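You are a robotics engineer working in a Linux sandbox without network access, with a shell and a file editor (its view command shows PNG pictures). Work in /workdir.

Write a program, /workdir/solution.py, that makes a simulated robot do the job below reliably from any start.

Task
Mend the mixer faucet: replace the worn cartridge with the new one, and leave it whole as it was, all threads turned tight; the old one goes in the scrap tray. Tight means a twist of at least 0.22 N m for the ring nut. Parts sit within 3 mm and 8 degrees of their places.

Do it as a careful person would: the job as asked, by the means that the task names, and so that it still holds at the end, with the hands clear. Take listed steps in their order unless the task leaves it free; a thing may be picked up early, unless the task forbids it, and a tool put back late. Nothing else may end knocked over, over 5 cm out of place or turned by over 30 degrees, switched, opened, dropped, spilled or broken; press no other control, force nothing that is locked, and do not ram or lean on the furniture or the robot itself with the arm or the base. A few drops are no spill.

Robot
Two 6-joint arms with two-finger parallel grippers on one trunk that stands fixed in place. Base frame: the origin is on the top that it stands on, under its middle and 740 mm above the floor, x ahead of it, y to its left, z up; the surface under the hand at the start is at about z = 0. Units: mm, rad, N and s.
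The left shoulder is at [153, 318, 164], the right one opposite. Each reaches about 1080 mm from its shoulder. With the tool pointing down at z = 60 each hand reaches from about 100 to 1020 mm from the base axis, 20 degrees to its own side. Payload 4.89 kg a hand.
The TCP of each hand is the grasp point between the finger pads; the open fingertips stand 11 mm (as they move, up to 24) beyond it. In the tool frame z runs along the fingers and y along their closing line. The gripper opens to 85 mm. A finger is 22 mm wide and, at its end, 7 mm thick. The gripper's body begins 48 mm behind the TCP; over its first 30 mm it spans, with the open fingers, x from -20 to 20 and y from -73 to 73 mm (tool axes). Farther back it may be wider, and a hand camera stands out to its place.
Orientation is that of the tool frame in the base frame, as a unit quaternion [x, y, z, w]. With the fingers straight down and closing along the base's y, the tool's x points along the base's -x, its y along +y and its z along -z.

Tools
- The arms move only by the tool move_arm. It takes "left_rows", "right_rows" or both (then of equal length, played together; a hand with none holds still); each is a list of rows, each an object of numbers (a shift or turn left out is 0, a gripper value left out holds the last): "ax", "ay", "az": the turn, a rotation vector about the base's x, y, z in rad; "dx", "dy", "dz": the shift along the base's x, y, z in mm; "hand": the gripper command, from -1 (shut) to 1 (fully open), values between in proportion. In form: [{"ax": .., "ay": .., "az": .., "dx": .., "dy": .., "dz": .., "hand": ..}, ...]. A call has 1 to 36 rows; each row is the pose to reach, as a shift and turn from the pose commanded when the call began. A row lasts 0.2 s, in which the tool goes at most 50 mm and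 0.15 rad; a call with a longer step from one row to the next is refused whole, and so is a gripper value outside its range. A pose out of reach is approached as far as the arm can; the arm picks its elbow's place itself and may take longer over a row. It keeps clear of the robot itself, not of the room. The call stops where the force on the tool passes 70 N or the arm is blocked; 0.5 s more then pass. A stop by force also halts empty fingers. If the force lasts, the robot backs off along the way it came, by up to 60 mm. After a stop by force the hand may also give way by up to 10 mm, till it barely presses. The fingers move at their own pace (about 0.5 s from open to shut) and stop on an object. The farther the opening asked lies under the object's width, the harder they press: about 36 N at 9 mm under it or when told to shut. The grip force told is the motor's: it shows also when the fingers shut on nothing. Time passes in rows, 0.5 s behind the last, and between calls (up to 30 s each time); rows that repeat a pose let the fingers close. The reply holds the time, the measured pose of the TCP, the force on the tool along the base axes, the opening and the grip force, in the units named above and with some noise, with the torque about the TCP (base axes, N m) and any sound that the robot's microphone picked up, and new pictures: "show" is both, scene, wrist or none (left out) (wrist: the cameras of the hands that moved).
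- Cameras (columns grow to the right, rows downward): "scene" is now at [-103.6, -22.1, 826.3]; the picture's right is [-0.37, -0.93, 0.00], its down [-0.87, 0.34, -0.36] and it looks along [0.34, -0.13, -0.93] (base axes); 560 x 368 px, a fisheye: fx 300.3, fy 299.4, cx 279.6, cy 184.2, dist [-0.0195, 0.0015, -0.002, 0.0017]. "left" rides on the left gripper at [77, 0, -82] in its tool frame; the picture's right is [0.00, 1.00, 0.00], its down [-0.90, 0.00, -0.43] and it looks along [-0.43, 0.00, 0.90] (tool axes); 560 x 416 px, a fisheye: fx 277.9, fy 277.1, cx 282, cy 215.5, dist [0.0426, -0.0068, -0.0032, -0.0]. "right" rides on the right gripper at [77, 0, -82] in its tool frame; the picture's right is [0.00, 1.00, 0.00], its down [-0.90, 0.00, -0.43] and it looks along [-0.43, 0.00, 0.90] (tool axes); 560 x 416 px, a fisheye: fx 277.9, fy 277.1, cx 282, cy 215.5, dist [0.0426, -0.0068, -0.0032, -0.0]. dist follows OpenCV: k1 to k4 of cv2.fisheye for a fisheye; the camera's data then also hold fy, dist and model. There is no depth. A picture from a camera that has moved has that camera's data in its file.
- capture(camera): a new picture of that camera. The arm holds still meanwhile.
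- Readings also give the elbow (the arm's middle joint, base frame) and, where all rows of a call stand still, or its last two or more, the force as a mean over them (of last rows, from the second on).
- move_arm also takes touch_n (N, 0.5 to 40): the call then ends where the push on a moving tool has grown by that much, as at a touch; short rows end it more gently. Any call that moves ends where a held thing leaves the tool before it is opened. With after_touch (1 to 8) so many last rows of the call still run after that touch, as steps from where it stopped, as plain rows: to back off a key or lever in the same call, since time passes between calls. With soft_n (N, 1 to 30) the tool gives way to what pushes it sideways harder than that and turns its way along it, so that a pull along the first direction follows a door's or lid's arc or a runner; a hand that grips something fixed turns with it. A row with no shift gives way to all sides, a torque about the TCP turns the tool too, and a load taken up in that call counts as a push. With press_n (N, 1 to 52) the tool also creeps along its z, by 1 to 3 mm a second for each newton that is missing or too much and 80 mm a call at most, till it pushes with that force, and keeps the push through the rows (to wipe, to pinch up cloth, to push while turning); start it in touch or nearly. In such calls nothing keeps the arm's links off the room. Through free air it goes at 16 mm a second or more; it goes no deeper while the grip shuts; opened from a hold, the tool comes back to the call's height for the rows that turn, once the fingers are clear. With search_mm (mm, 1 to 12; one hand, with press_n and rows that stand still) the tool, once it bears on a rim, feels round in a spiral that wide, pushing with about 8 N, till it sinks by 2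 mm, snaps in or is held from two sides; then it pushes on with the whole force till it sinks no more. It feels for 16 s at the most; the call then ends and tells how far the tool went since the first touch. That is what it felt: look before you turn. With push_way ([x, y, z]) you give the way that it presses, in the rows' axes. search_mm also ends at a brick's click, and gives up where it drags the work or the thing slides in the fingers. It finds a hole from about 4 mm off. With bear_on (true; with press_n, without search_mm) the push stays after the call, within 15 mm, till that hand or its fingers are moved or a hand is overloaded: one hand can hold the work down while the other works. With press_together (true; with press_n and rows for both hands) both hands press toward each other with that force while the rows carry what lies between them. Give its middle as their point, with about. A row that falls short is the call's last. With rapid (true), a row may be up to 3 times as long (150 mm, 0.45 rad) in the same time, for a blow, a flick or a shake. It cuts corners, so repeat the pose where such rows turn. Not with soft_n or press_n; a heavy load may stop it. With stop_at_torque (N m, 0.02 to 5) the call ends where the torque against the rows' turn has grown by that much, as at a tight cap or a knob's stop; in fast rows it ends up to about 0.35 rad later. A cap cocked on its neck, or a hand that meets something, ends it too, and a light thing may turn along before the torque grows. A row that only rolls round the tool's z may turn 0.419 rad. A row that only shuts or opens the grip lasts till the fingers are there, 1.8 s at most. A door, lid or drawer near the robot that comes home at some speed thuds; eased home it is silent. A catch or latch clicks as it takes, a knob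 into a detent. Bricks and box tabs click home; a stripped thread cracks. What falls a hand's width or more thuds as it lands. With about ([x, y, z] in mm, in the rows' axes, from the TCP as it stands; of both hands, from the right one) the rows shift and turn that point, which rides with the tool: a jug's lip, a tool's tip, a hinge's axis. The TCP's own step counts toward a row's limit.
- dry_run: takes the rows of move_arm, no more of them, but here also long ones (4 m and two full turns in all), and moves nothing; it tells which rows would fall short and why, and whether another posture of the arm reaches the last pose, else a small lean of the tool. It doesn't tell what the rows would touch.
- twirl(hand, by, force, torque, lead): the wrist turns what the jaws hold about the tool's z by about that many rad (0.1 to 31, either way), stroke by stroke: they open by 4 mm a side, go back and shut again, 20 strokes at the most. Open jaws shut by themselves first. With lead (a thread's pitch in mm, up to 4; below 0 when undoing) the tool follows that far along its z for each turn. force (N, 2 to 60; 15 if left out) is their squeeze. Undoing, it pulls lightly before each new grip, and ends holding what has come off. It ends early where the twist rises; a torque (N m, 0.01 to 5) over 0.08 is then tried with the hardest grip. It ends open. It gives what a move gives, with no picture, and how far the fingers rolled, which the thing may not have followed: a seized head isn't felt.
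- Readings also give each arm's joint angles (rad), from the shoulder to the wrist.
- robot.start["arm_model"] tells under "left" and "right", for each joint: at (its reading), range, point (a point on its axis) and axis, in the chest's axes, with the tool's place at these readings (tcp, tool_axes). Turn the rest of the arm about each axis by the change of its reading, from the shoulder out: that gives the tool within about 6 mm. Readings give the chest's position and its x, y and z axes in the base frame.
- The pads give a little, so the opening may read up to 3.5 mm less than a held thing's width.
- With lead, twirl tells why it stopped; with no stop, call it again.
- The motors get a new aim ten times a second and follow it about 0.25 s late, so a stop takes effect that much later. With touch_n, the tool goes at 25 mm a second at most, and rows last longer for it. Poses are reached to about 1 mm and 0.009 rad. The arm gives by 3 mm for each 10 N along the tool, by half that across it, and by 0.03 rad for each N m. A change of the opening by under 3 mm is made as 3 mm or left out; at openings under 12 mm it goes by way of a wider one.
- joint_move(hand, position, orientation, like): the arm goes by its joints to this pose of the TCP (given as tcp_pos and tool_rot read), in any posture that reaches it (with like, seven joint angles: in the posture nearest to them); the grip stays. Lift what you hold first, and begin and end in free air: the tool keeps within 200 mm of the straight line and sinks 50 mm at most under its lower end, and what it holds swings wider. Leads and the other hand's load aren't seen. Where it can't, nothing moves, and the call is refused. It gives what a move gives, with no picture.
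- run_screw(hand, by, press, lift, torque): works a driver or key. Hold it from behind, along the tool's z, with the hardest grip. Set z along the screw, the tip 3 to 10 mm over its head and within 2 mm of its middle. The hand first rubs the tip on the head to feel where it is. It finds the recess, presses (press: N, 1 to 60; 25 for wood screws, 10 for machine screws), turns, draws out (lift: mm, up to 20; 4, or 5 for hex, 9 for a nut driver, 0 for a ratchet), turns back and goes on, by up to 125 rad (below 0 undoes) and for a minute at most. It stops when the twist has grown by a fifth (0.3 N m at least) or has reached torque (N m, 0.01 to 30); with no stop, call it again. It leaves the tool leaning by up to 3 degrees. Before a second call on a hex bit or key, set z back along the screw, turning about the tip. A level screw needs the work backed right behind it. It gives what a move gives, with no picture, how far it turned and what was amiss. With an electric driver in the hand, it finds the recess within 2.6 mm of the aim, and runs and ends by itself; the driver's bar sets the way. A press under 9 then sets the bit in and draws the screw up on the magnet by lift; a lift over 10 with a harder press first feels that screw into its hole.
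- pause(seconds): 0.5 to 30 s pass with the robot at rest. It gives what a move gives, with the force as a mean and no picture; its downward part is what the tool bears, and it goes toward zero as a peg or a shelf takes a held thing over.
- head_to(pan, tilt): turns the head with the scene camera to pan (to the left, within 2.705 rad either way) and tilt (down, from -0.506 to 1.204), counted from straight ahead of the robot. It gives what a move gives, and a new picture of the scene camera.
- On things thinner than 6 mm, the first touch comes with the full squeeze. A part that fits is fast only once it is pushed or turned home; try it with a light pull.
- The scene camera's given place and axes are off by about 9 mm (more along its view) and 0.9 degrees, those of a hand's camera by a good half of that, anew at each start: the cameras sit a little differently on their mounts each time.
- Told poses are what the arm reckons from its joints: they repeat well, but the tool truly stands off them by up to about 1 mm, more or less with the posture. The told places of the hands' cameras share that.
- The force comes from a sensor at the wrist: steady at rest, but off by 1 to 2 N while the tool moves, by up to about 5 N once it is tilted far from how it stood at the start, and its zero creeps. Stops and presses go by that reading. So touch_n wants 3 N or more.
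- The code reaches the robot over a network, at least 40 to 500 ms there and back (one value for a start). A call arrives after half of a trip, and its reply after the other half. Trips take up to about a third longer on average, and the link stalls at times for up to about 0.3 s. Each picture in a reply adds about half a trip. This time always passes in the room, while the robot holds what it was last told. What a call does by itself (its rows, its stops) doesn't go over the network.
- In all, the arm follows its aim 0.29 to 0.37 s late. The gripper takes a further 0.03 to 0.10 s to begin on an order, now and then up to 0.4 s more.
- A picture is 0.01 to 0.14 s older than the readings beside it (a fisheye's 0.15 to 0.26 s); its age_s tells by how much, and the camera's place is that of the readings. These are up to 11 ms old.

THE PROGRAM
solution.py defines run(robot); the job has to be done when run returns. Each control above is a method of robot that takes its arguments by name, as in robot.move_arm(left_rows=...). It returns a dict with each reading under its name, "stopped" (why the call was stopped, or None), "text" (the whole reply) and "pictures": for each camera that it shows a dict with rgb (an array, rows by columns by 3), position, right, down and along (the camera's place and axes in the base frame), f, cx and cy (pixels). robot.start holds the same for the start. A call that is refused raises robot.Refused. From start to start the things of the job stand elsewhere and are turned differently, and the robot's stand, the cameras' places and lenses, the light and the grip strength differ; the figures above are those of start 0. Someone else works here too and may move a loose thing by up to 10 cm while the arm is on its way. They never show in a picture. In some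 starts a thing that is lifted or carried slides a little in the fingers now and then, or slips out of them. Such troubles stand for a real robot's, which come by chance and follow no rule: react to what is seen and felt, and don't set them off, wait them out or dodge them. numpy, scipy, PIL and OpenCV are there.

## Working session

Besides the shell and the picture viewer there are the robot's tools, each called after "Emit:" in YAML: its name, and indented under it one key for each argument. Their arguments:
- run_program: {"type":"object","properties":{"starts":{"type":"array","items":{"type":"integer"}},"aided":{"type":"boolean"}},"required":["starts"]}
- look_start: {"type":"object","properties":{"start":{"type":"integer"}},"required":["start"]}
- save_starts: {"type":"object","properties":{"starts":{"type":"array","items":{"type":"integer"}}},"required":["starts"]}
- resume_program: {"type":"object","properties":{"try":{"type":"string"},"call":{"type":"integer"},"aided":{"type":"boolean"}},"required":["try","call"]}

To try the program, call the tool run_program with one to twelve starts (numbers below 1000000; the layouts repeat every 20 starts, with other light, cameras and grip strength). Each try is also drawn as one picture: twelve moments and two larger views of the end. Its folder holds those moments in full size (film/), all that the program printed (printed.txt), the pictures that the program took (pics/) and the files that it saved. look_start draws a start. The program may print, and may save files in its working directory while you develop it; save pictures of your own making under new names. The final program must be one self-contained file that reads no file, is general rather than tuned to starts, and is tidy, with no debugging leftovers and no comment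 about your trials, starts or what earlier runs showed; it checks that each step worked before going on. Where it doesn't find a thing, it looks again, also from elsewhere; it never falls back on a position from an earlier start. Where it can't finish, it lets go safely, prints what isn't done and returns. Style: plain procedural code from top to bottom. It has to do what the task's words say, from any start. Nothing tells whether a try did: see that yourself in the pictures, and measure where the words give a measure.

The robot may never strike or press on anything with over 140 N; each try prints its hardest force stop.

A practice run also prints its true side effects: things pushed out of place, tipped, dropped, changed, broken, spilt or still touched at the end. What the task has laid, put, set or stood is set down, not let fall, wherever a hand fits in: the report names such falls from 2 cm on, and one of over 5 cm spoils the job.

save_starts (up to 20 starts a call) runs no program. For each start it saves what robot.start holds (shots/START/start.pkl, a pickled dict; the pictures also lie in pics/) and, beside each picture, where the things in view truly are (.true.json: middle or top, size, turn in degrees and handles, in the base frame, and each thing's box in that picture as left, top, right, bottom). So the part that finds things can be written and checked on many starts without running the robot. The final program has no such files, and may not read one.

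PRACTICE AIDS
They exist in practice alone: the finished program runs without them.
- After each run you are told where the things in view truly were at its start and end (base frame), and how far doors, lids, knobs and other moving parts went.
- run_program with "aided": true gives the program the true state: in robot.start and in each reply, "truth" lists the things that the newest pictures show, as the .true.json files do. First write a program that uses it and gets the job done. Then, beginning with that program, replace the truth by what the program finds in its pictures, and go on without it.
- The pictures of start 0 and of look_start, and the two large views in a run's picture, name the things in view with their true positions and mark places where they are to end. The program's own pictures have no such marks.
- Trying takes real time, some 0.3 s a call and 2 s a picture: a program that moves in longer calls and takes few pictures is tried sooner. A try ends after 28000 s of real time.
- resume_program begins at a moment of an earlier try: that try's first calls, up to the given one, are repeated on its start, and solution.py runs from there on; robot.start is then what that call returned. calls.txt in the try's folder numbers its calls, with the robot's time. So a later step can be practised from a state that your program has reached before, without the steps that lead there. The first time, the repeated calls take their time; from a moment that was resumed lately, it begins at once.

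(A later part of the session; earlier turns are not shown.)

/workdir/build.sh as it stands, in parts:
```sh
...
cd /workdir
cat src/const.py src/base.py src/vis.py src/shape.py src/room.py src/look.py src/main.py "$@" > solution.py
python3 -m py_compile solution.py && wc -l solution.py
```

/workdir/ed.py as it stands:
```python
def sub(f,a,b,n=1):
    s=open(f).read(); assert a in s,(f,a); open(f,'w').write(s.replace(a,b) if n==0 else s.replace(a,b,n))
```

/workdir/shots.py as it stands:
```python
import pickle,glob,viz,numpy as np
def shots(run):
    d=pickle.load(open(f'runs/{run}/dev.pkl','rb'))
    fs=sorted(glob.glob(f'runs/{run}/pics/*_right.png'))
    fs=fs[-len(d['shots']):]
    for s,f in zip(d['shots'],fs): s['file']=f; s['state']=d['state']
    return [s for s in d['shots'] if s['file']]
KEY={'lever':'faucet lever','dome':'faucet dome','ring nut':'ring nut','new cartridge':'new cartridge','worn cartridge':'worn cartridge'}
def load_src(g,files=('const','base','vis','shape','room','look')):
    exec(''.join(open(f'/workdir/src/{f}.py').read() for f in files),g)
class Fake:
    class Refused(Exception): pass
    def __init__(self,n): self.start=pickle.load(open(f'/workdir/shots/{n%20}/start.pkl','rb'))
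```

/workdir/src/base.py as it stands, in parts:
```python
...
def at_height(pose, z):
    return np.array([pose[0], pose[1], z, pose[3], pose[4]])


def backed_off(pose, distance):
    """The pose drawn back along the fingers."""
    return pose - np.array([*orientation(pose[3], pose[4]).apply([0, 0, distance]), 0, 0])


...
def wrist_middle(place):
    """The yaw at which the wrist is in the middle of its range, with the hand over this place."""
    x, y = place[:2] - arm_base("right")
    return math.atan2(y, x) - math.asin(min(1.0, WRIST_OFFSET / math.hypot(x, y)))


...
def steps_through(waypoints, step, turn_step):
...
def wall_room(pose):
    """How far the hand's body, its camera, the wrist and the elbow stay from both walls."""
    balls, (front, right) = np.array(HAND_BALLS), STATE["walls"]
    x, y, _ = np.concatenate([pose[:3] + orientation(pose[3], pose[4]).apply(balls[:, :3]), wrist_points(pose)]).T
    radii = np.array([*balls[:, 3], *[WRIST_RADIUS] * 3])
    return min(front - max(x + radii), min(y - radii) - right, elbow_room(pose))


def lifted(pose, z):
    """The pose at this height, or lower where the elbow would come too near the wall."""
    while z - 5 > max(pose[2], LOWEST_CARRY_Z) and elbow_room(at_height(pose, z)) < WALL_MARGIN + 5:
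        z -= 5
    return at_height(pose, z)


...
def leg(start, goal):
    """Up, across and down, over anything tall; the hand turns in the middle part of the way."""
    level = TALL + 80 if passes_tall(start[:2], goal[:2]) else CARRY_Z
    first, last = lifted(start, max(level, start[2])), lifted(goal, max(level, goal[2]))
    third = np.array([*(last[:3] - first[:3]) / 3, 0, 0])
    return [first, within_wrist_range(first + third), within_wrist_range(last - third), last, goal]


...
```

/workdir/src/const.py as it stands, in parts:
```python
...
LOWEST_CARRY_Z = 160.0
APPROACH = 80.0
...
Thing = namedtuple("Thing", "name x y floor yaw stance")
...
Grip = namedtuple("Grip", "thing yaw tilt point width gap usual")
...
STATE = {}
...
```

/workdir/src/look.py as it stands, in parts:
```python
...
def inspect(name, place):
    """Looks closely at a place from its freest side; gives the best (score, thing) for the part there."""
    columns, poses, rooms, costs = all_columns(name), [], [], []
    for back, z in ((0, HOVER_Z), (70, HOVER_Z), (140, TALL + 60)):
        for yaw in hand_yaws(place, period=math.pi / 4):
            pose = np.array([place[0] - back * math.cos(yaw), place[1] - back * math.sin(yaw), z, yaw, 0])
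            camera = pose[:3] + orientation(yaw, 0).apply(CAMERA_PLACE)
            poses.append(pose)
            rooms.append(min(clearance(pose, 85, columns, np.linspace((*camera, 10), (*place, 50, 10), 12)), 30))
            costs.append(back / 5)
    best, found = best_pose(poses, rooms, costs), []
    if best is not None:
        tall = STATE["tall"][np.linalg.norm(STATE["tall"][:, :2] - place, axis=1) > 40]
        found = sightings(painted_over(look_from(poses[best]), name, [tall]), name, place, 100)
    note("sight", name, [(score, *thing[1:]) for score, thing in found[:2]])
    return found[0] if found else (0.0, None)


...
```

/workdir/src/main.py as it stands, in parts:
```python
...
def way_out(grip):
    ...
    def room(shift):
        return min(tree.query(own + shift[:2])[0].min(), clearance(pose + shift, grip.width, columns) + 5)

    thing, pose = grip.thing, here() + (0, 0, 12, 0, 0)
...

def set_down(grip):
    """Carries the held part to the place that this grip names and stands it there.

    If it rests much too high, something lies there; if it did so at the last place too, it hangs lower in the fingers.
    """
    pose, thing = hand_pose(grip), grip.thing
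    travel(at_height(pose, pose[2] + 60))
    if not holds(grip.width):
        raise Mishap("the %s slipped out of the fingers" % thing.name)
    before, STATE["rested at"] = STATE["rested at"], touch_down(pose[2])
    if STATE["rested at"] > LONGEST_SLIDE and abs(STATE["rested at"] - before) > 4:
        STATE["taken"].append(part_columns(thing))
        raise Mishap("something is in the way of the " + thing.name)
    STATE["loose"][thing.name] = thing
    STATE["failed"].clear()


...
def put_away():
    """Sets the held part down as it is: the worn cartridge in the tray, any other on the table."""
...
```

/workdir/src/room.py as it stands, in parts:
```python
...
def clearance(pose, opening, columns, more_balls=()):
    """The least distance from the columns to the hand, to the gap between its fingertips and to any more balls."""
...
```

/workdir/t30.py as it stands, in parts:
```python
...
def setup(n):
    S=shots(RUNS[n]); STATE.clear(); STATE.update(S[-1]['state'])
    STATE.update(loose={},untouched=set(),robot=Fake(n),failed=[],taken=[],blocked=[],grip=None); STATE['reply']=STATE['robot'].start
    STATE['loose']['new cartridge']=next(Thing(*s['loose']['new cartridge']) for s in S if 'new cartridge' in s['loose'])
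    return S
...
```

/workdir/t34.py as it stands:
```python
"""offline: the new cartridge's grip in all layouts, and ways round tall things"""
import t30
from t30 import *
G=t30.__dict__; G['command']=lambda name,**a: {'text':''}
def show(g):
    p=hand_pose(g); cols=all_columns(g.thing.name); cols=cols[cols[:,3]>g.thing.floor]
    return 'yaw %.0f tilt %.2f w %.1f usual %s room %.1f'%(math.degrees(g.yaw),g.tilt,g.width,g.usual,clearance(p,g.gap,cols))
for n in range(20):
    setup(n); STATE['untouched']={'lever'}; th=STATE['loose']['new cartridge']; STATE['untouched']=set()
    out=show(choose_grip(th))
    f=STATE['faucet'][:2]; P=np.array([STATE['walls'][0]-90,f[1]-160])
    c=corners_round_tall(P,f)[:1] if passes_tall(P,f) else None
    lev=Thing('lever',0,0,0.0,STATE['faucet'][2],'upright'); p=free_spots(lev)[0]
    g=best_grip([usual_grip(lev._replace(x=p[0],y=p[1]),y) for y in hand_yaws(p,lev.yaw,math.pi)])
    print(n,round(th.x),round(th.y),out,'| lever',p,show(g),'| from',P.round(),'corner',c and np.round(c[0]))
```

```bash
cd /workdir && cat lg.py && python3 lg.py 036_start134 '^200 ' 40 0 new | cut -c1-220
```

```text
"""lg.py RUN 'pattern' [after] [before]: compact log excerpt"""
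import sys,re
run,pat=sys.argv[1],sys.argv[2]; after=int(sys.argv[3]) if len(sys.argv)>3 else 30; before=int(sys.argv[4]) if len(sys.argv)>4 else 0
keep=sys.argv[5] if len(sys.argv)>5 else None
L=open(f'/workdir/runs/{run}/log.txt').read().split('\n')
i=next(k for k,l in enumerate(L) if re.search(pat,l))
for l in L[max(0,i-before):i+after]:
    if 'every row is in reach' in l: continue
    if ' TRUTH ' in l:
        h,t=l.split(' TRUTH '); l=h.split()[0]+' T '+'; '.join(x for x in t.split('; ') if not keep or re.search(keep,x))
    l=re.sub(r"; the commanded pose[^']*?(['\"]|$)","",l); l=re.sub(r"s line, as far along as the tool got","",l)
    l=l.replace('the force on the tool changed by as much as was asked','TOUCH').replace('(right hand)','').replace('right hand would fall short','SHORT')
    l=re.sub(r' t=[\d.]+','',l); l=re.sub(r' Tz[-\d.]+','',l); l=l.replace('>move ',' ').replace('>set_fingers','')
    print(l[:210])
200 T newcart [96.0, -37.0, 17.0] -25.0/90
203 look_from>travel>travel [439.8, -200.2, 420.7] y0.1 t-0.0 F[-0.2, 0.2, 0.3] op85.2 
204 T newcart [96.0, -37.0, 17.0] -25.0/90
207 look_from>travel>travel [260.4, -169.9, 419.6] y0.1 t-0.0 F[0.4, 0.3, 0.0] op85.2 
208 T newcart [96.0, -37.0, 17.0] -25.0/90
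## candidate new cartridge 0.78 [95.00 -35.50 0.00 1.18 lying]
211 look_from>travel>travel [440.0, -199.8, 235.1] y144.8 t0.2 F[0.2, -0.2, -0.2] op85.2 
212 look_from>travel>travel [164.8, -35.8, 200.1] y179.8 t0.1 F[0.2, 0.5, 0.5] op85.2 
213 T newcart [96.0, -37.0, 17.0] -25.0/90
## sight new cartridge [[0.81 96.00 -35.50 0.00 1.21 lying]]
216 look_from>travel>travel [165.5, -35.7, 200.2] y180.3 t-0.3 F[0.4, -0.2, 0.2] op85.2 
217 T newcart [96.0, -37.0, 17.0] -25.0/90
## sight new cartridge [[0.81 96.50 -36.00 0.00 1.20 lying]]
## grip new cartridge [2.77 -0.35 [-0.00 0.00 14.00] 72.00 80 False]
221 close_on>travel>travel [124.2, -46.2, 195.1] y158.8 t-20.0 F[0.2, -0.9, -0.3] op80.4 
222 fetch>pick_up>close_on [108.0, -40.4, 50.6] y158.8 t-19.9 F[0.5, -1.3, -0.4] op80.4 
223 fetch>pick_up>close_on [98.6, -36.7, 22.9] y158.8 t-20.0 F[0.8, -1.1, -0.5] op80.4 
224 pick_up>close_on>squeeze [98.7, -36.7, 23.1] y159.3 t-20.0 F[0.8, -1.4, 0.2] op72.5 
225 pick_up>close_on>squeeze [98.7, -36.7, 23.1] y159.3 t-20.0 F[0.4, -1.4, 0.5] op72.5 
226 put_on>fetch>pick_up [123.5, -81.9, 98.1] y159.1 t-20.1 F[0.0, -1.5, -1.5] op72.5 
## MISHAP the hand has no room at the new cartridge
## MISHAP the hand has no room at the new cartridge
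## MISHAP the hand has no room at the new cartridge
## MISHAP the hand has no room at the new cartridge
## MISHAP the hand has no room at the new cartridge
## MISHAP the hand has no room at the new cartridge
## MISHAP the hand has no room at the new cartridge
## MISHAP the hand has no room at the new cartridge
## MISHAP the hand has no room at the new cartridge
```

```bash
cd /workdir && grep -n -A14 '^226 ' runs/036_start134/log.txt | cut -c1-200; tail -8 runs/036_start134/log.txt | cut -c1-200; cat t36.py; cat t31.py | head -50; cat t30.py | head -60
```

```text
256:226 put_on>fetch>pick_up>move t=342.0 [123.5, -81.9, 98.1] y159.1 t-20.1 F[0.0, -1.5, -1.5] Tz-0.08 op72.5 
257-## MISHAP the hand has no room at the new cartridge
258-## MISHAP the hand has no room at the new cartridge
259-## MISHAP the hand has no room at the new cartridge
260-## MISHAP the hand has no room at the new cartridge
261-## MISHAP the hand has no room at the new cartridge
262-## MISHAP the hand has no room at the new cartridge
263-## MISHAP the hand has no room at the new cartridge
264-## MISHAP the hand has no room at the new cartridge
265-## MISHAP the hand has no room at the new cartridge
266-## MISHAP the hand has no room at the new cartridge
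267-## MISHAP the hand has no room at the new cartridge
268-## MISHAP the hand has no room at the new cartridge
269-## MISHAP the hand has no room at the new cartridge
270-## MISHAP the hand has no room at the new cartridge
## MISHAP the hand has no room at the new cartridge
## MISHAP the hand has no room at the new cartridge
## MISHAP the hand has no room at the new cartridge
## MISHAP the hand has no room at the new cartridge
## MISHAP the hand has no room at the new cartridge
227 withdraw>descend>move t=362.3 [124.0, -80.8, 23.2] y159.2 t-20.0 F[1.0, -1.5, 0.2] Tz-0.05 op72.5 ["stopped in row 17 (right hand): the force on the tool changed by as much as was asked; the comma
228 withdraw>let_go>set_fingers t=363.3 [123.9, -80.8, 23.1] y159.2 t-20.0 F[0.5, -1.4, -0.3] Tz-0.04 op80.9 
229 withdraw>rise>move t=365.0 [124.0, -81.0, 164.8] y159.2 t-20.0 F[0.5, -1.7, -1.0] Tz-0.09 op80.9 
import t30
from t30 import *
G=t30.__dict__; G['command']=lambda name,**a: {'text':''}
S=shots('032_start89'); setup(9); STATE.update(S[-1]['state']); STATE['loose']={}
th=Thing('new cartridge',501.5,84,0.0,-2.97,'lying'); cols=all_columns(th.name); tall=cols[cols[:,3]>80]
def bg(grips,costs):
    R=[(round(clearance(hand_pose(g),g.gap,cols)),round(clearance(backed_off(hand_pose(g),80),g.gap,tall)),round(math.degrees(g.yaw)),g.tilt,g.point.round(),round(g.width)) for g in grips]
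    for r in sorted(R,key=lambda r:-r[0])[:5]: print(r)
G['best_grip']=bg
choose_grip(th); T=STATE['tall']; print(T[(abs(T[:,1]-84)<30)&(T[:,0]>400),0].min())
print([ (s['call'],s['file'][-13:]) for s in S if 210<s['call']<240])
"""rebuilds the survey's state from the pictures of a try without logs"""
from shots import *
import cv2,sys
load_src(globals(),('const','base','vis','shape','room','look','main'))
def note(*a): pass
def view_of(run,i):
    c=viz.load(f'runs/{run}/pics/{i:03d}_right.png'); return make_view(c)
def ids(run): return [int(f[-13:-10]) for f in sorted(glob.glob(f'runs/{run}/pics/*_right.png'))][1:]
def lookout_of(v):
    for x,y,yaw in LOOKOUTS:
        if np.linalg.norm(v['place']-(np.array([x,y,LOOKOUT_Z])+orientation(yaw,0).apply(CAMERA_PLACE)))<15: return (x,y,yaw)
def setup(run):
    n=int(run.split('start')[1]); STATE.clear()
    STATE.update(robot=Fake(n),mount=np.zeros(6),walls=(math.inf,-math.inf),loose={},grip=None,taken=[],failed=[],blocked=[],untouched={'lever'})
    STATE.update({'reply':STATE['robot'].start,'tall':robot_columns(),'first views':{}})
    I=ids(run); V=[view_of(run,i) for i in I[:12]]
    k=next(k for k,v in enumerate(V) if lookout_of(v) is None)
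    it=iter(V[k:]); g=globals()
    g['lookout_views']=lambda: ((lookout_of(v),v) for v in V[:k]); g['look_from']=lambda pose: next(it)
    survey(); STATE['untouched']=set(); return I
def fmt(found): return [(round(s,2),round(t.x),round(t.y),round(t.yaw,2),t.stance) for s,t in found]
if __name__=='__main__':
    run='031_start602'; I=setup(run); print(STATE['faucet'],STATE['walls'],list(STATE['first views']))
    STATE['loose']['worn cartridge']=Thing('worn cartridge',300,-119,4.0,0,'upright')
    for i in [i for i in I if 411<=i<=470]:
        v=view_of(run,i); l=lookout_of(v)
        if l:
            v['earlier']=STATE['first views'][l]; pv=painted_over(v,'lever')
            s,t=recognise(pv,'lever',(708,-25))
            print(i,l,fmt(sightings(pv,'lever',(380,-50),480)[:3]),'AT',fmt([(s,t)]),project(v,[708,-25,20]).round())
        else: print(i,v['place'].round())
    v=view_of(run,415); v['earlier']=STATE['first views'][lookout_of(v)]
    G=grid((700,-25),110,0.6,15); c=viz.load(f'runs/{run}/pics/415_right.png')
    a=viz.top(c,700,-25,15,110,0.6); L=likeness(sample(v,G),'chrome')[::-1,::-1]; del v['earlier']; L2=likeness(sample(v,G),'chrome')[::-1,::-1]
    viz.save('tmp/m.png',[a,np.uint8(255*L),np.uint8(255*L2),viz.top(viz.load(f'runs/{run}/pics/099_right.png'),700,-105,15,110,0.6)])
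"""maps of all layouts with the parking spots that the current sources choose"""
from shots import *
import cv2
from PIL import Image
load_src(globals(),('const','base','vis','shape','room','look','main'))
def note(*a): pass
RUNS={}
for r in sorted(glob.glob('runs/02[78]_start*')): RUNS[int(r.split('start')[1])%20]=r[5:]
def setup(n):
    S=shots(RUNS[n]); STATE.clear(); STATE.update(S[-1]['state'])
    STATE.update(loose={},untouched=set(),robot=Fake(n),failed=[],taken=[],blocked=[],grip=None); STATE['reply']=STATE['robot'].start
    STATE['loose']['new cartridge']=next(Thing(*s['loose']['new cartridge']) for s in S if 'new cartridge' in s['loose'])
    return S
def canvas(n):
    im=np.full((330,420,3),255,np.uint8)
    for cols,c in ((STATE['tall'],(150,150,150)),(fixed_columns(),(170,110,40))):
        for p in cols: cv2.circle(im,px(p),2,c,-1)
    cv2.line(im,px((STATE['walls'][0],600)),px((STATE['walls'][0],-700)),(255,0,0),1)
    cv2.putText(im,str(n),(3,14),0,0.5,(255,0,0),2)
    return im
def px(p): return (int((560-p[1])/3),int((900-p[0])/3))
if __name__=='__main__':
    tiles=[]
    for n in range(20):
        setup(n); im=canvas(n); out=[]
        for name,c in (('lever',(0,0,0)),('dome',(0,150,150)),('ring nut',(200,160,0))):
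            th=Thing(name,0,0,0.0,STATE['faucet'][2],'upright'); p=free_spots(th)[0]
            STATE['loose'][name]=th._replace(x=p[0],y=p[1]); out.append(round(math.dist(p,STATE['faucet'][:2])))
        for name,c in (('lever',(0,0,0)),('dome',(0,150,150)),('ring nut',(200,160,0)),('new cartridge',(0,0,255))):
            for p in part_columns(STATE['loose'][name]): cv2.circle(im,px(p),1,c,-1)
            cv2.line(im,px(STATE['faucet']),px(STATE['loose'][name][1:3]),c,1)
        print(n,out,end='; '); tiles.append(im[:,:])
    Image.fromarray(np.vstack([np.hstack(tiles[k:k+5]) for k in range(0,20,5)])).resize((1400,880),Image.LANCZOS).save('tmp/maps.png')
```

```bash
cd /workdir && cat > t41.py <<'EOF'
import t30
from t30 import *
G=t30.__dict__; G['command']=lambda name,**a: {'text':''}
S=shots('036_start134'); setup(14); STATE.update(S[-1]['state']); STATE['loose']={k:Thing(*v) for k,v in S[-1]['loose'].items()}
print(STATE['loose'], STATE['walls'], STATE['blocked'], STATE['faucet'])
th=Thing('new cartridge',96.5,-36,0.0,1.2,'lying'); STATE['loose'].pop('new cartridge',None)
grip=Grip(th,2.77,-0.35,np.array([0,0,14.]),72.5,80,False); STATE['grip']=grip
G['here']=lambda: np.array([123.5,-81.9,98.1,math.radians(159.1),math.radians(-20.1)])
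print('wall room here',wall_room(G['here']()), wrist_middle(G['here']()))
bp=best_pose
def best(poses,rooms,costs):
    print(len(poses),np.round(np.percentile(rooms,[0,50,100]),1))
    for p in poses[:8]:
        w=leg(G['here'](),p); P=steps_through(w,30,0.3); print(p.round(1),round(wall_room(p)),[round(wall_room(q)) for q in P][:14])
    return bp(poses,rooms,costs)
G['best_pose']=best
G['set_down']=lambda g: print('SET',g); G['leave']=lambda n: None
put_away()
EOF
python3 t41.py
```

```text
{'lever': Thing(name='lever', x=np.float64(511.0716135410723), y=np.float64(-139.43874588693757), floor=0.0, yaw=np.float64(0.0), stance='upright'), 'dome': Thing(name='dome', x=np.float64(161.0), y=np.float64(-13.5), floor=0.0, yaw=np.float64(0.0), stance='upright'), 'ring nut': Thing(name='ring nut', x=np.float64(470.5), y=np.float64(-40.0), floor=0.0, yaw=np.float64(0.0), stance='upright'), 'worn cartridge': Thing(name='worn cartridge', x=np.float64(307.0), y=np.float64(-19.0), floor=4.0, yaw=np.float64(0.0), stance='upright')} (np.float64(775.0), np.float64(-590.0)) [] [ 3.19633415e+02  1.80361905e+02 -5.63610432e-04]
wall room here 38.64462430312835 1.00692776640678
45 [10. 10. 10.]
[ 301.3 -171.3   22.7    2.4   -0.4] 106 [26, 15, 6, 10, 16, 24, 29, 36, 45, 56, 66, 75, 77, 79]
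[ 300.7 -171.8   22.7    2.    -0.4] 103 [26, 15, 6, 10, 16, 24, 26, 31, 39, 52, 65, 75, 77, 78]
[ 300.  -171.9   22.7    1.6   -0.4] 101 [26, 15, 6, 10, 16, 24, 22, 22, 23, 25, 25, 42, 58, 71]
[ 299.3 -171.8   22.7    1.2   -0.4] 101 [26, 15, 6, 10, 16, 24, 20, 18, 16, 14, 9, 1, 21, 39]
[ 298.7 -171.3   22.7    0.8   -0.4] 106 [26, 15, 6, 10, 16, 23, 19, 15, 11, 5, -4, -15, -26, -8]
[ 298.2 -170.7   22.7    0.4   -0.4] 115 [26, 15, 6, 13, 20, 29, 23, 18, 12, 4, -7, -18, -26, -27]
[ 298.1 -170.    22.7   -0.    -0.4] 122 [26, 15, 6, 13, 20, 29, 23, 17, 11, 3, -7, -19, -29, -33]
[ 298.2 -169.3   22.7   -0.4   -0.4] 127 [26, 15, 6, 12, 20, 29, 22, 15, 8, -2, -14, -26, -36, -37]Traceback (most recent call last):
  File "/workdir/t41.py", line 18, in <module>
    put_away()
    ~~~~~~~~^^
  File "<string>", line 1174, in put_away
  File "<string>", line 1023, in best_grip
t30.Mishap: the hand has no room at the new cartridge
```

```bash
cd /workdir && cp -r src old/src_v8 && cat > tmp/e.py <<'EOF'
import sys; sys.path.insert(0,'/workdir')
from ed import sub
sub('src/base.py','while z - 5 > max(pose[2], LOWEST_CARRY_Z) and elbow_room','while z - 5 > pose[2] and elbow_room')
sub('src/base.py','''    first, last = lifted(start, max(level, start[2])), lifted(goal, max(level, goal[2]))
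''','''    first = lifted(start, max(level, start[2]))
    last = lifted(at_height(goal, max(goal[2], LOWEST_CARRY_Z)), max(level, goal[2]))
''')
sub('src/main.py','''        return min(tree.query(own + shift[:2])[0].min(), clearance(pose + shift, grip.width, columns) + 5)
''','''        return min(tree.query(own + shift[:2])[0].min(), clearance(pose + shift, grip.width, columns) + 5,
                   wall_room(backed_off(pose + shift, APPROACH)))
''')
EOF
python3 tmp/e.py && python3 t41.py | tail -9 | cut -c1-250; python3 t34.py > tmp/after.txt 2>&1; diff tmp/before.txt tmp/after.txt | head -20
```

```text
[ 301.3 -171.3   22.7    2.4   -0.4] 106 [28, 18, 19, 23, 29, 32, 38, 46, 57, 67, 75, 77, 79, 81]
[ 300.7 -171.8   22.7    2.    -0.4] 103 [28, 18, 19, 23, 28, 28, 33, 40, 53, 65, 75, 77, 78, 80]
[ 300.  -171.9   22.7    1.6   -0.4] 101 [28, 18, 19, 23, 28, 25, 25, 25, 26, 26, 43, 58, 71, 72]
[ 299.3 -171.8   22.7    1.2   -0.4] 101 [28, 18, 19, 23, 28, 24, 21, 18, 16, 10, 3, 21, 39, 56]
[ 298.7 -171.3   22.7    0.8   -0.4] 106 [28, 18, 19, 23, 28, 22, 18, 13, 7, -2, -14, -25, -7, 11]
[ 298.2 -170.7   22.7    0.4   -0.4] 115 [28, 18, 22, 28, 35, 28, 22, 16, 8, -3, -14, -22, -22, -11]
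[ 298.1 -170.    22.7   -0.    -0.4] 122 [28, 18, 22, 28, 35, 28, 21, 15, 7, -3, -15, -24, -27, -24]
[ 298.2 -169.3   22.7   -0.4   -0.4] 127 [28, 18, 22, 28, 34, 27, 20, 12, 2, -9, -22, -30, -31, -25]
SET Grip(thing=Thing(name='new cartridge', x=np.float64(300.0), y=np.float64(-170.0), floor=0.0, yaw=np.float64(0.7848345529657803), stance='lying'), yaw=np.float64(2.35483455296578), tilt=-0.35, point=array([ 0.,  0., 14.]), width=72.5, gap=80, usua
1,20c1,20
< 0 98 8 yaw 149 tilt 0.00 w 10.5 usual True room 1.2 
< 1 96 -2 yaw 166 tilt 0.00 w 10.5 usual True room 6.0 
< 2 84 -15 yaw 168 tilt -0.35 w 12.0 usual False room 9.6 
< 3 108 -104 yaw 9 tilt 0.00 w 10.5 usual True room 33.8 
< 4 193 26 yaw -13 tilt 0.00 w 10.5 usual True room 49.9 
< 5 298 -124 yaw 7 tilt 0.00 w 10.5 usual True room 51.8 
< 6 130 -92 yaw -3 tilt 0.00 w 10.5 usual True room 21.8 
< 7 87 -36 yaw 150 tilt -0.35 w 12.0 usual False room 12.2 
< 8 120 -94 yaw 5 tilt 0.00 w 10.5 usual True room 33.7 
< 9 262 -2 yaw -26 tilt 0.00 w 10.5 usual True room 27.5 
< 10 255 -76 yaw 39 tilt 0.00 w 10.5 usual True room 46.8 
< 11 211 -104 yaw 26 tilt 0.00 w 10.5 usual True room 82.9 
< 12 100 46 yaw 212 tilt 0.00 w 10.5 usual True room 10.8 
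< 13 102 96 yaw -30 tilt 0.00 w 10.5 usual True room 16.3 
< 14 118 12 yaw -52 tilt 0.00 w 10.5 usual True room 11.5 
< 15 262 -184 yaw -5 tilt 0.00 w 10.5 usual True room 85.5 
< 16 132 -43 yaw -72 tilt 0.00 w 10.5 usual True room 25.6 
< 17 54 128 yaw -20 tilt 0.00 w 10.5 usual True room 18.6 
< 18 153 -266 yaw -118 tilt 0.00 w 10.5 usual True room 19.4 
```

```bash
cd /workdir && cat tmp/after.txt | tail -22; cat t34.py; ls -la tmp/before.txt tmp/after*.txt
```

```text
0 98 8 yaw 149 tilt 0.00 w 10.5 usual True room 1.2 | lever [500. 120.] yaw -0 tilt 0.00 w 45.5 usual True room 67.2 | from [635.  20.] corner None
1 96 -2 yaw 166 tilt 0.00 w 10.5 usual True room 6.0 | lever [ 250. -110.] yaw -0 tilt 0.00 w 45.5 usual True room 90.9 | from [740. -30.] corner [ 555. -160.]
2 84 -15 yaw 168 tilt -0.35 w 12.0 usual False room 9.6 | lever [ 520. -160.] yaw -0 tilt 0.00 w 45.5 usual True room 85.6 | from [640. -80.] corner [365. -90.]
3 108 -104 yaw 9 tilt 0.00 w 10.5 usual True room 33.8 | lever [ 400. -100.] yaw -0 tilt 0.00 w 45.5 usual True room 48.8 | from [735. -80.] corner None
4 193 26 yaw -13 tilt 0.00 w 10.5 usual True room 49.9 | lever [ 250. -110.] yaw 0 tilt 0.00 w 45.5 usual True room 74.4 | from [735. -30.] corner None
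5 298 -124 yaw 7 tilt 0.00 w 10.5 usual True room 51.8 | lever [210. 170.] yaw -0 tilt 0.00 w 45.5 usual True room 58.6 | from [ 735. -131.] corner [ 582. -171.]
6 130 -92 yaw -3 tilt 0.00 w 10.5 usual True room 21.8 | lever [600. -30.] yaw -0 tilt 0.00 w 45.5 usual True room 58.6 | from [740. -80.] corner None
7 87 -36 yaw 150 tilt -0.35 w 12.0 usual False room 12.2 | lever [500.  20.] yaw -0 tilt 0.00 w 45.5 usual True room 58.0 | from [640. -80.] corner None
8 120 -94 yaw 5 tilt 0.00 w 10.5 usual True room 33.7 | lever [500.  90.] yaw -0 tilt 0.00 w 45.5 usual True room 58.0 | from [640. -30.] corner None
9 262 -2 yaw -26 tilt 0.00 w 10.5 usual True room 27.5 | lever [ 530. -240.] yaw -0 tilt 0.00 w 45.5 usual True room 102.9 | from [740. -80.] corner [ 555. -240.]
10 255 -76 yaw 39 tilt 0.00 w 10.5 usual True room 46.8 | lever [470.  10.] yaw 0 tilt 0.00 w 45.5 usual True room 91.8 | from [690.  20.] corner None
11 211 -104 yaw 26 tilt 0.00 w 10.5 usual True room 82.9 | lever [210. 170.] yaw 0 tilt 0.00 w 45.5 usual True room 57.6 | from [ 735. -129.] corner []
12 100 46 yaw 212 tilt 0.00 w 10.5 usual True room 10.8 | lever [ 250. -100.] yaw -0 tilt 0.00 w 45.5 usual True room 87.9 | from [735. -30.] corner [613. -10.]
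13 102 96 yaw -30 tilt 0.00 w 10.5 usual True room 16.3 | lever [ 370. -320.] yaw -0 tilt 0.00 w 45.5 usual True room 72.4 | from [ 590. -130.] corner [ 285. -110.]
14 118 12 yaw -52 tilt 0.00 w 10.5 usual True room 11.5 | lever [ 510. -140.] yaw -0 tilt 0.00 w 45.5 usual True room 100.0 | from [685.  20.] corner [ 533. -110.]
15 262 -184 yaw -5 tilt 0.00 w 10.5 usual True room 85.5 | lever [ 480. -140.] yaw -0 tilt 0.00 w 45.5 usual True room 59.2 | from [ 735. -130.] corner [402.  10.]
16 132 -43 yaw -72 tilt 0.00 w 10.5 usual True room 25.6 | lever [ 250. -170.] yaw 0 tilt 0.00 w 45.5 usual True room 91.0 | from [740. -80.] corner None
17 54 128 yaw -20 tilt 0.00 w 10.5 usual True room 18.6 | lever [450. 140.] yaw -0 tilt 0.00 w 45.5 usual True room 58.6 | from [585.  20.] corner None
18 153 -266 yaw -118 tilt 0.00 w 10.5 usual True room 19.4 | lever [320. 160.] yaw -0 tilt 0.00 w 45.5 usual True room 49.1 | from [ 685. -180.] corner [ 472. -250.]
19 64 -90 yaw 119 tilt 0.00 w 10.5 usual True room 5.2 | lever [500.  10.] yaw -0 tilt 0.00 w 45.5 usual True room 58.0 | from [635. -80.] corner None
"""offline: the new cartridge's grip in all layouts, and ways round tall things"""
import t30
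from t30 import *
G=t30.__dict__; G['command']=lambda name,**a: {'text':''}
def show(g):
    p=hand_pose(g); cols=all_columns(g.thing.name); cols=cols[cols[:,3]>g.thing.floor]
    return 'yaw %.0f tilt %.2f w %.1f usual %s room %.1f'%(math.degrees(g.yaw),g.tilt,g.width,g.usual,clearance(p,g.gap,cols))
for n in range(20):
    setup(n); STATE['untouched']={'lever'}; th=STATE['loose']['new cartridge']; STATE['untouched']=set()
    out=show(choose_grip(th))
    f=STATE['faucet'][:2]; P=np.array([STATE['walls'][0]-90,f[1]-160])
    c=corners_round_tall(P,f)[:1] if passes_tall(P,f) else None
    lev=Thing('lever',0,0,0.0,STATE['faucet'][2],'upright'); p=free_spots(lev)[0]
    g=best_grip([usual_grip(lev._replace(x=p[0],y=p[1]),y) for y in hand_yaws(p,lev.yaw,math.pi)])
    print(n,round(th.x),round(th.y),out,'| lever',p,show(g),'| from',P.round(),'corner',c and np.round(c[0]))
-rw-r--r-- 1 agent agent 3133 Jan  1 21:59 tmp/after.txt
-rw-r--r-- 1 agent agent 1132 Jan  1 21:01 tmp/before.txt
```

```bash
cd /workdir && diff <(cut -d'|' -f1 tmp/after.txt | sed 's/ *$//') <(sed 's/ *$//' tmp/before.txt) && echo same; cat src/x_drop.py; cat src/vis.py src/shape.py | head -330
```

```text
same


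# ---------------------------------------------------------------- practice only: let go of parts in mid-air to rehearse the recoveries
_travel, _DROPPED = travel, set()
_DROP_PARTS = {"lever", "dome", "ring nut", "worn cartridge", "new cartridge"}


def travel(goal, opening=None):
    import sys
    grip, caller = STATE["grip"], sys._getframe(1).f_code.co_name
    if "rng" not in _DEV:
        _DEV["rng"] = np.random.default_rng(int(np.asarray(STATE["robot"].start["pictures"]["scene"]["rgb"], np.int64).sum()))
    rng = _DEV["rng"]
    if grip and caller in ("set_down", "lower_on") and grip.thing.name in _DROP_PARTS - _DROPPED and rng.random() < 0.6:
        _DROPPED.add(grip.thing.name)
        poses = steps_through(route(goal), 40.0, 0.125)
        poses = poses[:max(1, int(rng.uniform(0.15, 0.95) * len(poses)))]
        last = poses[-1].copy()
        last[2] = max(last[2], 150 if math.dist(last[:2], STATE["faucet"][:2]) > 150 else 235)
        last[4] += rng.uniform(-0.6, 0.6)
        move(*poses[:-1], last)
        note("DROP", grip.thing.name, here())
        set_fingers(spread(grip.width))
        set_fingers(grip.width - 10)
        raise Mishap("deliberate drop of the " + grip.thing.name)
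    return _travel(goal, opening)


# ---------------------------------------------------------------- pictures

def make_view(picture):
    """A picture with its camera's pose, and its colours as log ratios of red and blue to green."""
    rgb = cv2.GaussianBlur(np.asarray(picture["rgb"], np.float32), (0, 0), 0.6) + 4
    colour = np.dstack([np.log(rgb[..., 0] / rgb[..., 1]), np.log(rgb[..., 2] / rgb[..., 1]), np.log(rgb.mean(2))])
    axes = np.array([picture["right"], picture["down"], picture["along"]], float).T
    return {"colour": colour, "axes": Rotation.from_matrix(axes), "place": np.array(picture["position"], float),
            "focal": np.array([picture["f"], picture["fy"]]), "centre": np.array([picture["cx"], picture["cy"]]),
            "dist": np.array(picture["dist"], float)}


def camera_pose(view, mount=None):
    mount = STATE["mount"] if mount is None else mount
    return view["place"] + view["axes"].apply(mount[:3]), view["axes"] * Rotation.from_rotvec(mount[3:])


def project(view, points, mount=None):
    place, axes = camera_pose(view, mount)
    local = (np.asarray(points, float) - place) @ axes.as_matrix()
    radius = np.hypot(local[..., 0], local[..., 1]) + 1e-9
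    angle = np.arctan2(radius, local[..., 2])
    bent = angle * np.polyval([*view["dist"][::-1], 1.0], np.minimum(angle, 1.3) ** 2)
    return view["centre"] + view["focal"] * local[..., :2] * (bent / radius)[..., None]


def sample(view, points):
    """Red, blue and brightness at these points, each counted from the table's; black where the picture ends.

    If the view comes with an earlier one from the same place, whatever has not changed since looks like the table.
    """
    pixels = project(view, points).astype(np.float32)
    flat = pixels if pixels.ndim == 3 else pixels.reshape(1, -1, 2)
    values = cv2.remap(view["colour"], flat[..., 0], flat[..., 1], cv2.INTER_LINEAR, borderMode=cv2.BORDER_REPLICATE)
    height, width = view["colour"].shape[:2]
    inside = (pixels > 0).all(-1) & (pixels[..., 0] < width - 1) & (pixels[..., 1] < height - 1)
    values = values.reshape(pixels.shape[:-1] + (3,)) - STATE["table colour"]
    if "earlier" in view:
        values *= ramp(np.abs(values - sample(view["earlier"], points)) @ (1, 1, 0.5), 0.08, 0.16)[..., None]
    values[~inside] = (0.0, 0.0, -3.0)
    return values


def grid(centre, half, cell, z):
    steps = np.arange(-half, half + cell / 2, cell)
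    x, y = np.meshgrid(centre[0] + steps, centre[1] + steps, indexing="ij")
    return np.dstack([x, y, np.full_like(x, z)])


def turned(points, yaw):
    return np.asarray(points, float) @ Rotation.from_euler("z", yaw).as_matrix().T


def ramp(values, low, high):
    return np.clip((values - low) / (high - low), 0, 1).astype(np.float32)


def likeness(colour, kind):
    """How much each sample looks like a material, from 0 to 1."""
    red, blue, light = colour[..., 0], colour[..., 1], colour[..., 2]
    lit = ramp(light, -1.35, -1.05)
    if kind == "table":
        return lit * ramp(np.hypot(red, blue), 0.16, 0.10) * ramp(light, 0.75, 0.6)
    if kind == "wood":
        return lit * ramp(red - blue, 0.35, 0.5) * ramp(red, 0.8, 0.65) * ramp(blue, -0.6, -0.45)
    if kind == "tray":
        return lit * ramp(red, 0.5, 0.7) * ramp(blue, -0.3, -0.15)
    if kind == "blue":
        return lit * ramp(blue - red, 0.25, 0.5) * ramp(blue, 0.2, 0.35)
    pale = lit * ramp(red - blue, 0.47, 0.4)
    if kind == "chrome":
        return pale * ramp(red, 0.08, 0.16) * ramp(red, 0.5, 0.4) * ramp(blue, -0.12, -0.04) * ramp(blue, 0.35, 0.25)
    if kind == "beige":
        return pale * ramp(red, 0.1, 0.18) * ramp(blue, -0.25, -0.17) * ramp(blue, 0.13, 0.07)
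    glare = ramp(light, 0.28, 0.4) * ramp(blue, 0.14, 0.08)
    return lit * ramp(red + 0.35 * blue, 0.32, 0.24) * np.maximum(ramp(blue, -0.2, -0.4), glare)


def table_colour(views):
    """The commonest colour on the top in front of the robot."""
    STATE["table colour"] = np.zeros(3, np.float32)
    values = np.concatenate([sample(view, grid((320, -100), 240, 6, 0)).reshape(-1, 3) for view in views])
    values = values[values[:, 2] > 3.5]
    counts, red, blue = np.histogram2d(values[:, 0], values[:, 1], 100, [[-1, 1], [-1, 1]])
    i, j = np.unravel_index(ndimage.gaussian_filter(counts, 1).argmax(), counts.shape)
    return np.median(values[np.hypot(values[:, 0] - red[i], values[:, 1] - blue[j]) < 0.08], axis=0)


def find_walls(views):
    """The x of the wall in front and the y of the one on the right, from where the bare table ends."""
    points = grid((500, -400), 450, 5, 0)
    bare = np.max([likeness(sample(view, points), "table") for view in views], axis=0) > 0.5
    patches = ndimage.label(ndimage.binary_opening(bare, iterations=2))[0]
    x, y, _ = np.where((patches == np.bincount(patches[patches > 0], minlength=2).argmax())[..., None], points, 0).T
    return np.percentile(x.max(1), 70), np.percentile(y.min(0), 30) - WALL_GAP


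def best_rectangle(inside, outside, points, size):
    """Score, centre and yaw of the rectangle that `inside` fills and `outside` borders; its short side is along yaw."""
    cell = points[1, 0, 0] - points[0, 0, 0]
    patch = grid((0, 0), cell * math.ceil((math.hypot(*size) / 2 + 25) / cell), cell, 0)
    best = (-1.0, None, None)
    for yaw in np.radians(np.arange(-90, 90, 3)):
        edge = (np.abs(turned(patch, -yaw)[..., :2]) - np.array(size) / 2).max(-1)
        fill, border = ramp(edge, cell / 2, -cell / 2), ((edge > 0) & (edge < 14)).astype(np.float32)
        score = (cv2.filter2D(inside, -1, fill / fill.sum() - 0.5 * border / border.sum())
                 * cv2.filter2D(outside, -1, border / border.sum()))
        index = np.unravel_index(score.argmax(), score.shape)
        if score[index] > best[0]:
            best = (float(score[index]), points[index][:2], yaw)
    return best


def spots(values, points, radius, count=1):
    """The strongest round spots of this radius in a map, as (contrast, place)."""
    cell = points[1, 0, 0] - points[0, 0, 0]
    core = cv2.GaussianBlur(values, (0, 0), 0.45 * radius / cell)
    reach = round(1.75 * radius / cell)
    ring = np.zeros((2 * reach + 1,) * 2, np.uint8)
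    cv2.circle(ring, (reach, reach), reach, 1)
    contrast = core - cv2.dilate(cv2.GaussianBlur(values, (0, 0), 0.25 * radius / cell), ring)
    found = []
    for _ in range(count):
        index = np.unravel_index(contrast.argmax(), contrast.shape)
        strength, place = float(contrast[index]), points[index]
        for _ in range(3):
            distance = np.linalg.norm(points - place, axis=-1)
            rim = np.median(values[(distance > 1.4 * radius) & (distance < 2 * radius)])
            weight = ramp(values, rim + 0.3 * max(strength, 0.01), rim + 0.7 * max(strength, 0.01))
            weight = weight * (distance < 1.4 * radius) + 1e-9 * (distance < cell)
            place = (points * weight[..., None]).sum((0, 1)) / weight.sum()
        contrast[np.linalg.norm(points - points[index], axis=-1) < 2 * radius] = -9
        found.append((strength, place))
    return found


def find_dots(view, centre, z, reach):
    """The places of the red and the blue dot on the lever's head, or None."""
    points = grid(centre, reach + 16, 0.5, z)
    colour = sample(view, points)
    warmth = np.ascontiguousarray(colour[..., 0] - colour[..., 1])
    pairs = [(min(a, b), red, blue) for a, red in spots(np.ascontiguousarray(colour[..., 0]), points, 3.0, 3)
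             for b, blue in spots(-warmth, points, 3.0, 3)
             if min(a, b) > 0.12 and abs(np.linalg.norm(red - blue) - math.dist(*DOTS)) < 2.5]
    return max(pairs, key=lambda pair: pair[0])[1:] if pairs else None


def dots_yaw(dots):
    """The yaw of a lever with its dots at these places."""
    across = dots[0] - dots[1]
    return math.atan2(-across[0], across[1])


def find_board(views):
    points = grid((330, 0), 480, 4, BOARD_TOP)
    colours = [sample(view, points) for view in views]
    wood = np.max([likeness(colour, "wood") for colour in colours], axis=0)
    table = np.max([likeness(colour, "table") for colour in colours], axis=0)
    score, centre, yaw = best_rectangle(wood * (1 - table), table, points, BOARD_SIZE)
    return np.array([*centre, yaw]) if score > 0.3 else None


def board_marks(view, faucet):
    """Pixels of the board's screws (0 to 3) and of the lever's dots (4, 5), as far as they show."""
    marks = {}
    for k, screw in enumerate(turned(SCREWS, faucet[2])):
        points = grid(faucet[:2] + screw[:2], 22, 0.5, screw[2])
        colour = sample(view, points)
        strength, place = spots(np.ascontiguousarray(colour[..., 1] - colour[..., 0]), points, 4.5)[0]
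        if strength > 0.15:
            marks[k] = project(view, place)
    dots = find_dots(view, faucet[:2], FAUCET_TOP, 25)
    if dots is not None:
        marks[4], marks[5] = project(view, dots[0]), project(view, dots[1])
    return marks


def fit_faucet(views, faucet):
    """The camera's error on its mount and the faucet's x, y and yaw, from its marks seen from several sides."""
    marks = [board_marks(view, faucet) for view in views]

    def misfit(values):
        points = turned([*SCREWS, *(DOTS + values[9:])], values[8]) + [values[6], values[7], 0]
        errors = [project(view, points[k], values[:6]) - pixel
                  for view, seen in zip(views, marks) for k, pixel in seen.items()]
        return np.concatenate([*errors, values[:3] / 30, values[3:6] / 0.04, values[9:] / 2])

    if sum(map(len, marks)) < 9:
        raise Mishap("the faucet was not seen well enough")
    fit = least_squares(misfit, [0] * 6 + [*faucet, 0, 0, 0], loss="soft_l1", f_scale=0.5, x_scale="jac")
    if np.median(np.abs(fit.fun[:-9])) > 1:
        raise Mishap("the pictures of the faucet do not agree")
    return fit.x[:6], fit.x[6:9]


def find_tray(views):
    points = grid((330, -50), 450, 3, 14)
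    colours = [sample(view, points) for view in views]
    red = np.max([likeness(colour, "tray") for colour in colours], axis=0)
    score, centre, yaw = best_rectangle(red, 1 - red, points, TRAY_SIZE)
    return np.array([*centre, yaw]) if score > 0.45 else None


# ---------------------------------------------------------------- the parts' shapes

@lru_cache
def faces(name):
    """The part's surface as quadrangles, and the material of each."""
    shape = SHAPES[name]
    ring = np.array([[math.cos(angle), math.sin(angle), 0] for angle in np.linspace(0, 2 * math.pi, 33)])
    circles = [radius * ring + [0, 0, z] for radius, z in shape.outline]
    bands = [np.stack([low[:-1], low[1:], high[1:], high[:-1]], axis=1) for low, high in zip(circles, circles[1:])]
    for x0, x1, half, z0, z1 in shape.boxes:
        low, high = (np.array([[x0, -half, z], [x1, -half, z], [x1, half, z], [x0, half, z]], float) for z in (z0, z1))
        sides = np.stack([low, np.roll(low, -1, 0), np.roll(high, -1, 0), high], axis=1)
        bands.append(np.concatenate([sides, [low[::-1], high]]))
    return np.concatenate(bands), np.repeat(shape.materials, [len(band) for band in bands])


@lru_cache
def surface(name):
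    """Points all over the part."""
    u, v = np.meshgrid(np.linspace(0, 1, 11), np.linspace(0, 1, 11))
    weights = np.stack([(1 - u) * (1 - v), u * (1 - v), u * v, (1 - u) * v], axis=-1).reshape(-1, 4)
    points = (weights @ faces(name)[0]).reshape(-1, 3)
    return points[np.unique(np.round(points / 1.5), axis=0, return_index=True)[1]]


def height_of(name):
    return faces(name)[0][..., 2].max()


def diameter_of(name):
    return 2 * max(radius for radius, _ in SHAPES[name].outline)


def is_round(thing):
    return thing.stance in ("upright", "inverted") and thing.name not in ("lever", "new cartridge")


def in_room(thing, points):
    """Points of the part's own frame in the base frame."""
    stance, middle = STANCES[thing.stance].as_matrix(), [0, 0, height_of(thing.name) / 2]
    lowest = ((faces(thing.name)[0] - middle) @ stance.T)[..., 2].min()
    return turned(np.subtract(points, middle) @ stance.T, thing.yaw) + [thing.x, thing.y, thing.floor - lowest]


def floor_at(place):
    """The height of what a thing at this place rests on: the board, the tray or the table."""
    for pose, size, top in ((STATE["faucet"], BOARD_SIZE, BOARD_TOP), (STATE["tray"], TRAY_SIZE, TRAY_FLOOR)):
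        offset = turned([place[0] - pose[0], place[1] - pose[1], 0], -pose[2])
        if (2 * np.abs(offset[:2]) < size).all():
            return top
    return 0.0


def draw(view, thing, kinds, half, cell, z):
    """The part as this view would show it on the plane z: 0 background, 1 unknown, from 2 on the kinds of material.

    Metal that mirrors the table is unknown.
    """
    quads, materials = in_room(thing, faces(thing.name)[0]), faces(thing.name)[1]
    eye = camera_pose(view)[0]
    rays = quads.mean(1) - eye
    distances = np.linalg.norm(rays, axis=1)
    normals = np.cross(quads[:, 2] - quads[:, 0], quads[:, 3] - quads[:, 1])
    facing = (rays * normals).sum(1) / (normals ** 2).sum(1)
    mirrors_table = (rays[:, 2] - 2 * normals[:, 2] * facing) / distances < -0.5
    labels = np.ones(len(quads), int)
    for k, kind in enumerate(kinds):
        labels[(materials == kind) & ~(mirrors_table & (kind in ("chrome", "brass")))] = k + 2
    flat = eye[:2] + (quads - eye)[..., :2] * (z - eye[2]) / (quads - eye)[..., 2:]
    corners = np.round((flat - [thing.x, thing.y] + half)[..., ::-1] * 16 / cell).astype(np.int32)
    image = np.zeros((round(2 * half / cell) + 1,) * 2, np.uint8)
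    for k in np.argsort(-distances):
        if facing[k] < 0:
            cv2.fillConvexPoly(image, corners[k], int(labels[k]), cv2.LINE_8, 4)
    return image


def fit_shape(view, thing, turns, reach, cell):
    """Turns the part by each of these angles and slides it over the picture; gives the best (score, thing)."""
    kinds = list(dict.fromkeys(kind for kind in SHAPES[thing.name].materials if kind))
    half, z = 120 if thing.name == "lever" else 64, thing.floor + 20
    colour = sample(view, grid((thing.x, thing.y), half + reach, cell, z))
    maps = [likeness(colour, kind) for kind in kinds]
    best = (-1.0, thing)
    for turn in turns:
        posed = thing._replace(yaw=thing.yaw + turn)
        labels = draw(view, posed, kinds, half, cell, z)
        scores, weights = [], []
        for k, values in enumerate(maps):
            inside = labels == k + 2
            distance = cv2.distanceTransform(np.uint8(~inside), cv2.DIST_L2, 3) * cell
            border = np.select([inside, labels == 1, distance < 4, distance < 14], [0, 0.15, 2, 0.5])
            hits, spill = (cv2.matchTemplate(values, np.float32(mask), cv2.TM_CCORR) for mask in (inside, border))
            scores.append(hits / (inside.sum() + spill + 1))
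            weights.append(math.sqrt(inside.sum() + 1))
        score = np.average(scores, axis=0, weights=weights)
        i, j = np.unravel_index(score.argmax(), score.shape)
        if score[i, j] > best[0]:
            best = (float(score[i, j]), posed._replace(x=thing.x + i * cell - reach, y=thing.y + j * cell - reach))
    return best


def recognise(view, name, place):
    """The best (score, thing) for this part within a few cm of the place."""
    found = []
    for stance in SHAPES[name].stances:
        thing = Thing(name, place[0], place[1], floor_at(place), 0.0, stance)
        turns = np.zeros(1) if is_round(thing) else np.arange(-15, 15) * math.pi / 15
        thing = fit_shape(view, thing, turns, 50 if name == "lever" else 30, 2.0)[1]
        thing = thing._replace(floor=floor_at((thing.x, thing.y)))
        if name == "new cartridge" and stance == "upright":
            thing = fit_shape(view, thing, turns[8:23], 4, 0.5)[1]
        found.append(fit_shape(view, thing, turns[np.abs(turns) < 0.7] / 5, 6, 1.0))
    thing = max(found, key=lambda pair: pair[0])[1]
    score, thing = fit_shape(view, thing, [0] if is_round(thing) else np.arange(-2, 3) * 0.012, 2, 0.5)
    if name == "lever" and thing.stance in ("upright", "inverted"):
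        dots = find_dots(view, (thing.x, thing.y), thing.floor + height_of(name), 6)
        if dots is None:
            return score, thing._replace(stance="inverted")
        x, y, _ = np.mean(dots, axis=0) - turned(DOTS.mean(0), thing.yaw)
        return score, thing._replace(x=x, y=y, stance="upright")
    return score, thing
```

```bash
cd /workdir && python3 final.py && cp solution.py old/solution_v9.py && md5sum solution.py && wc -l solution.py && grep -n "note(\|_DEV\|pickle\|open(" solution.py
```

```text
unused top: []
1503 lines; longest 120
state keys: ['blocked', 'failed', 'faucet', 'first views', 'grip', 'loose', 'mount', 'reply', 'rested at', 'robot', 'table colour', 'taken', 'tall', 'tray', 'untouched', 'walls']
da65ec68ab953695ff8078c624f35538  solution.py
1503 solution.py
```

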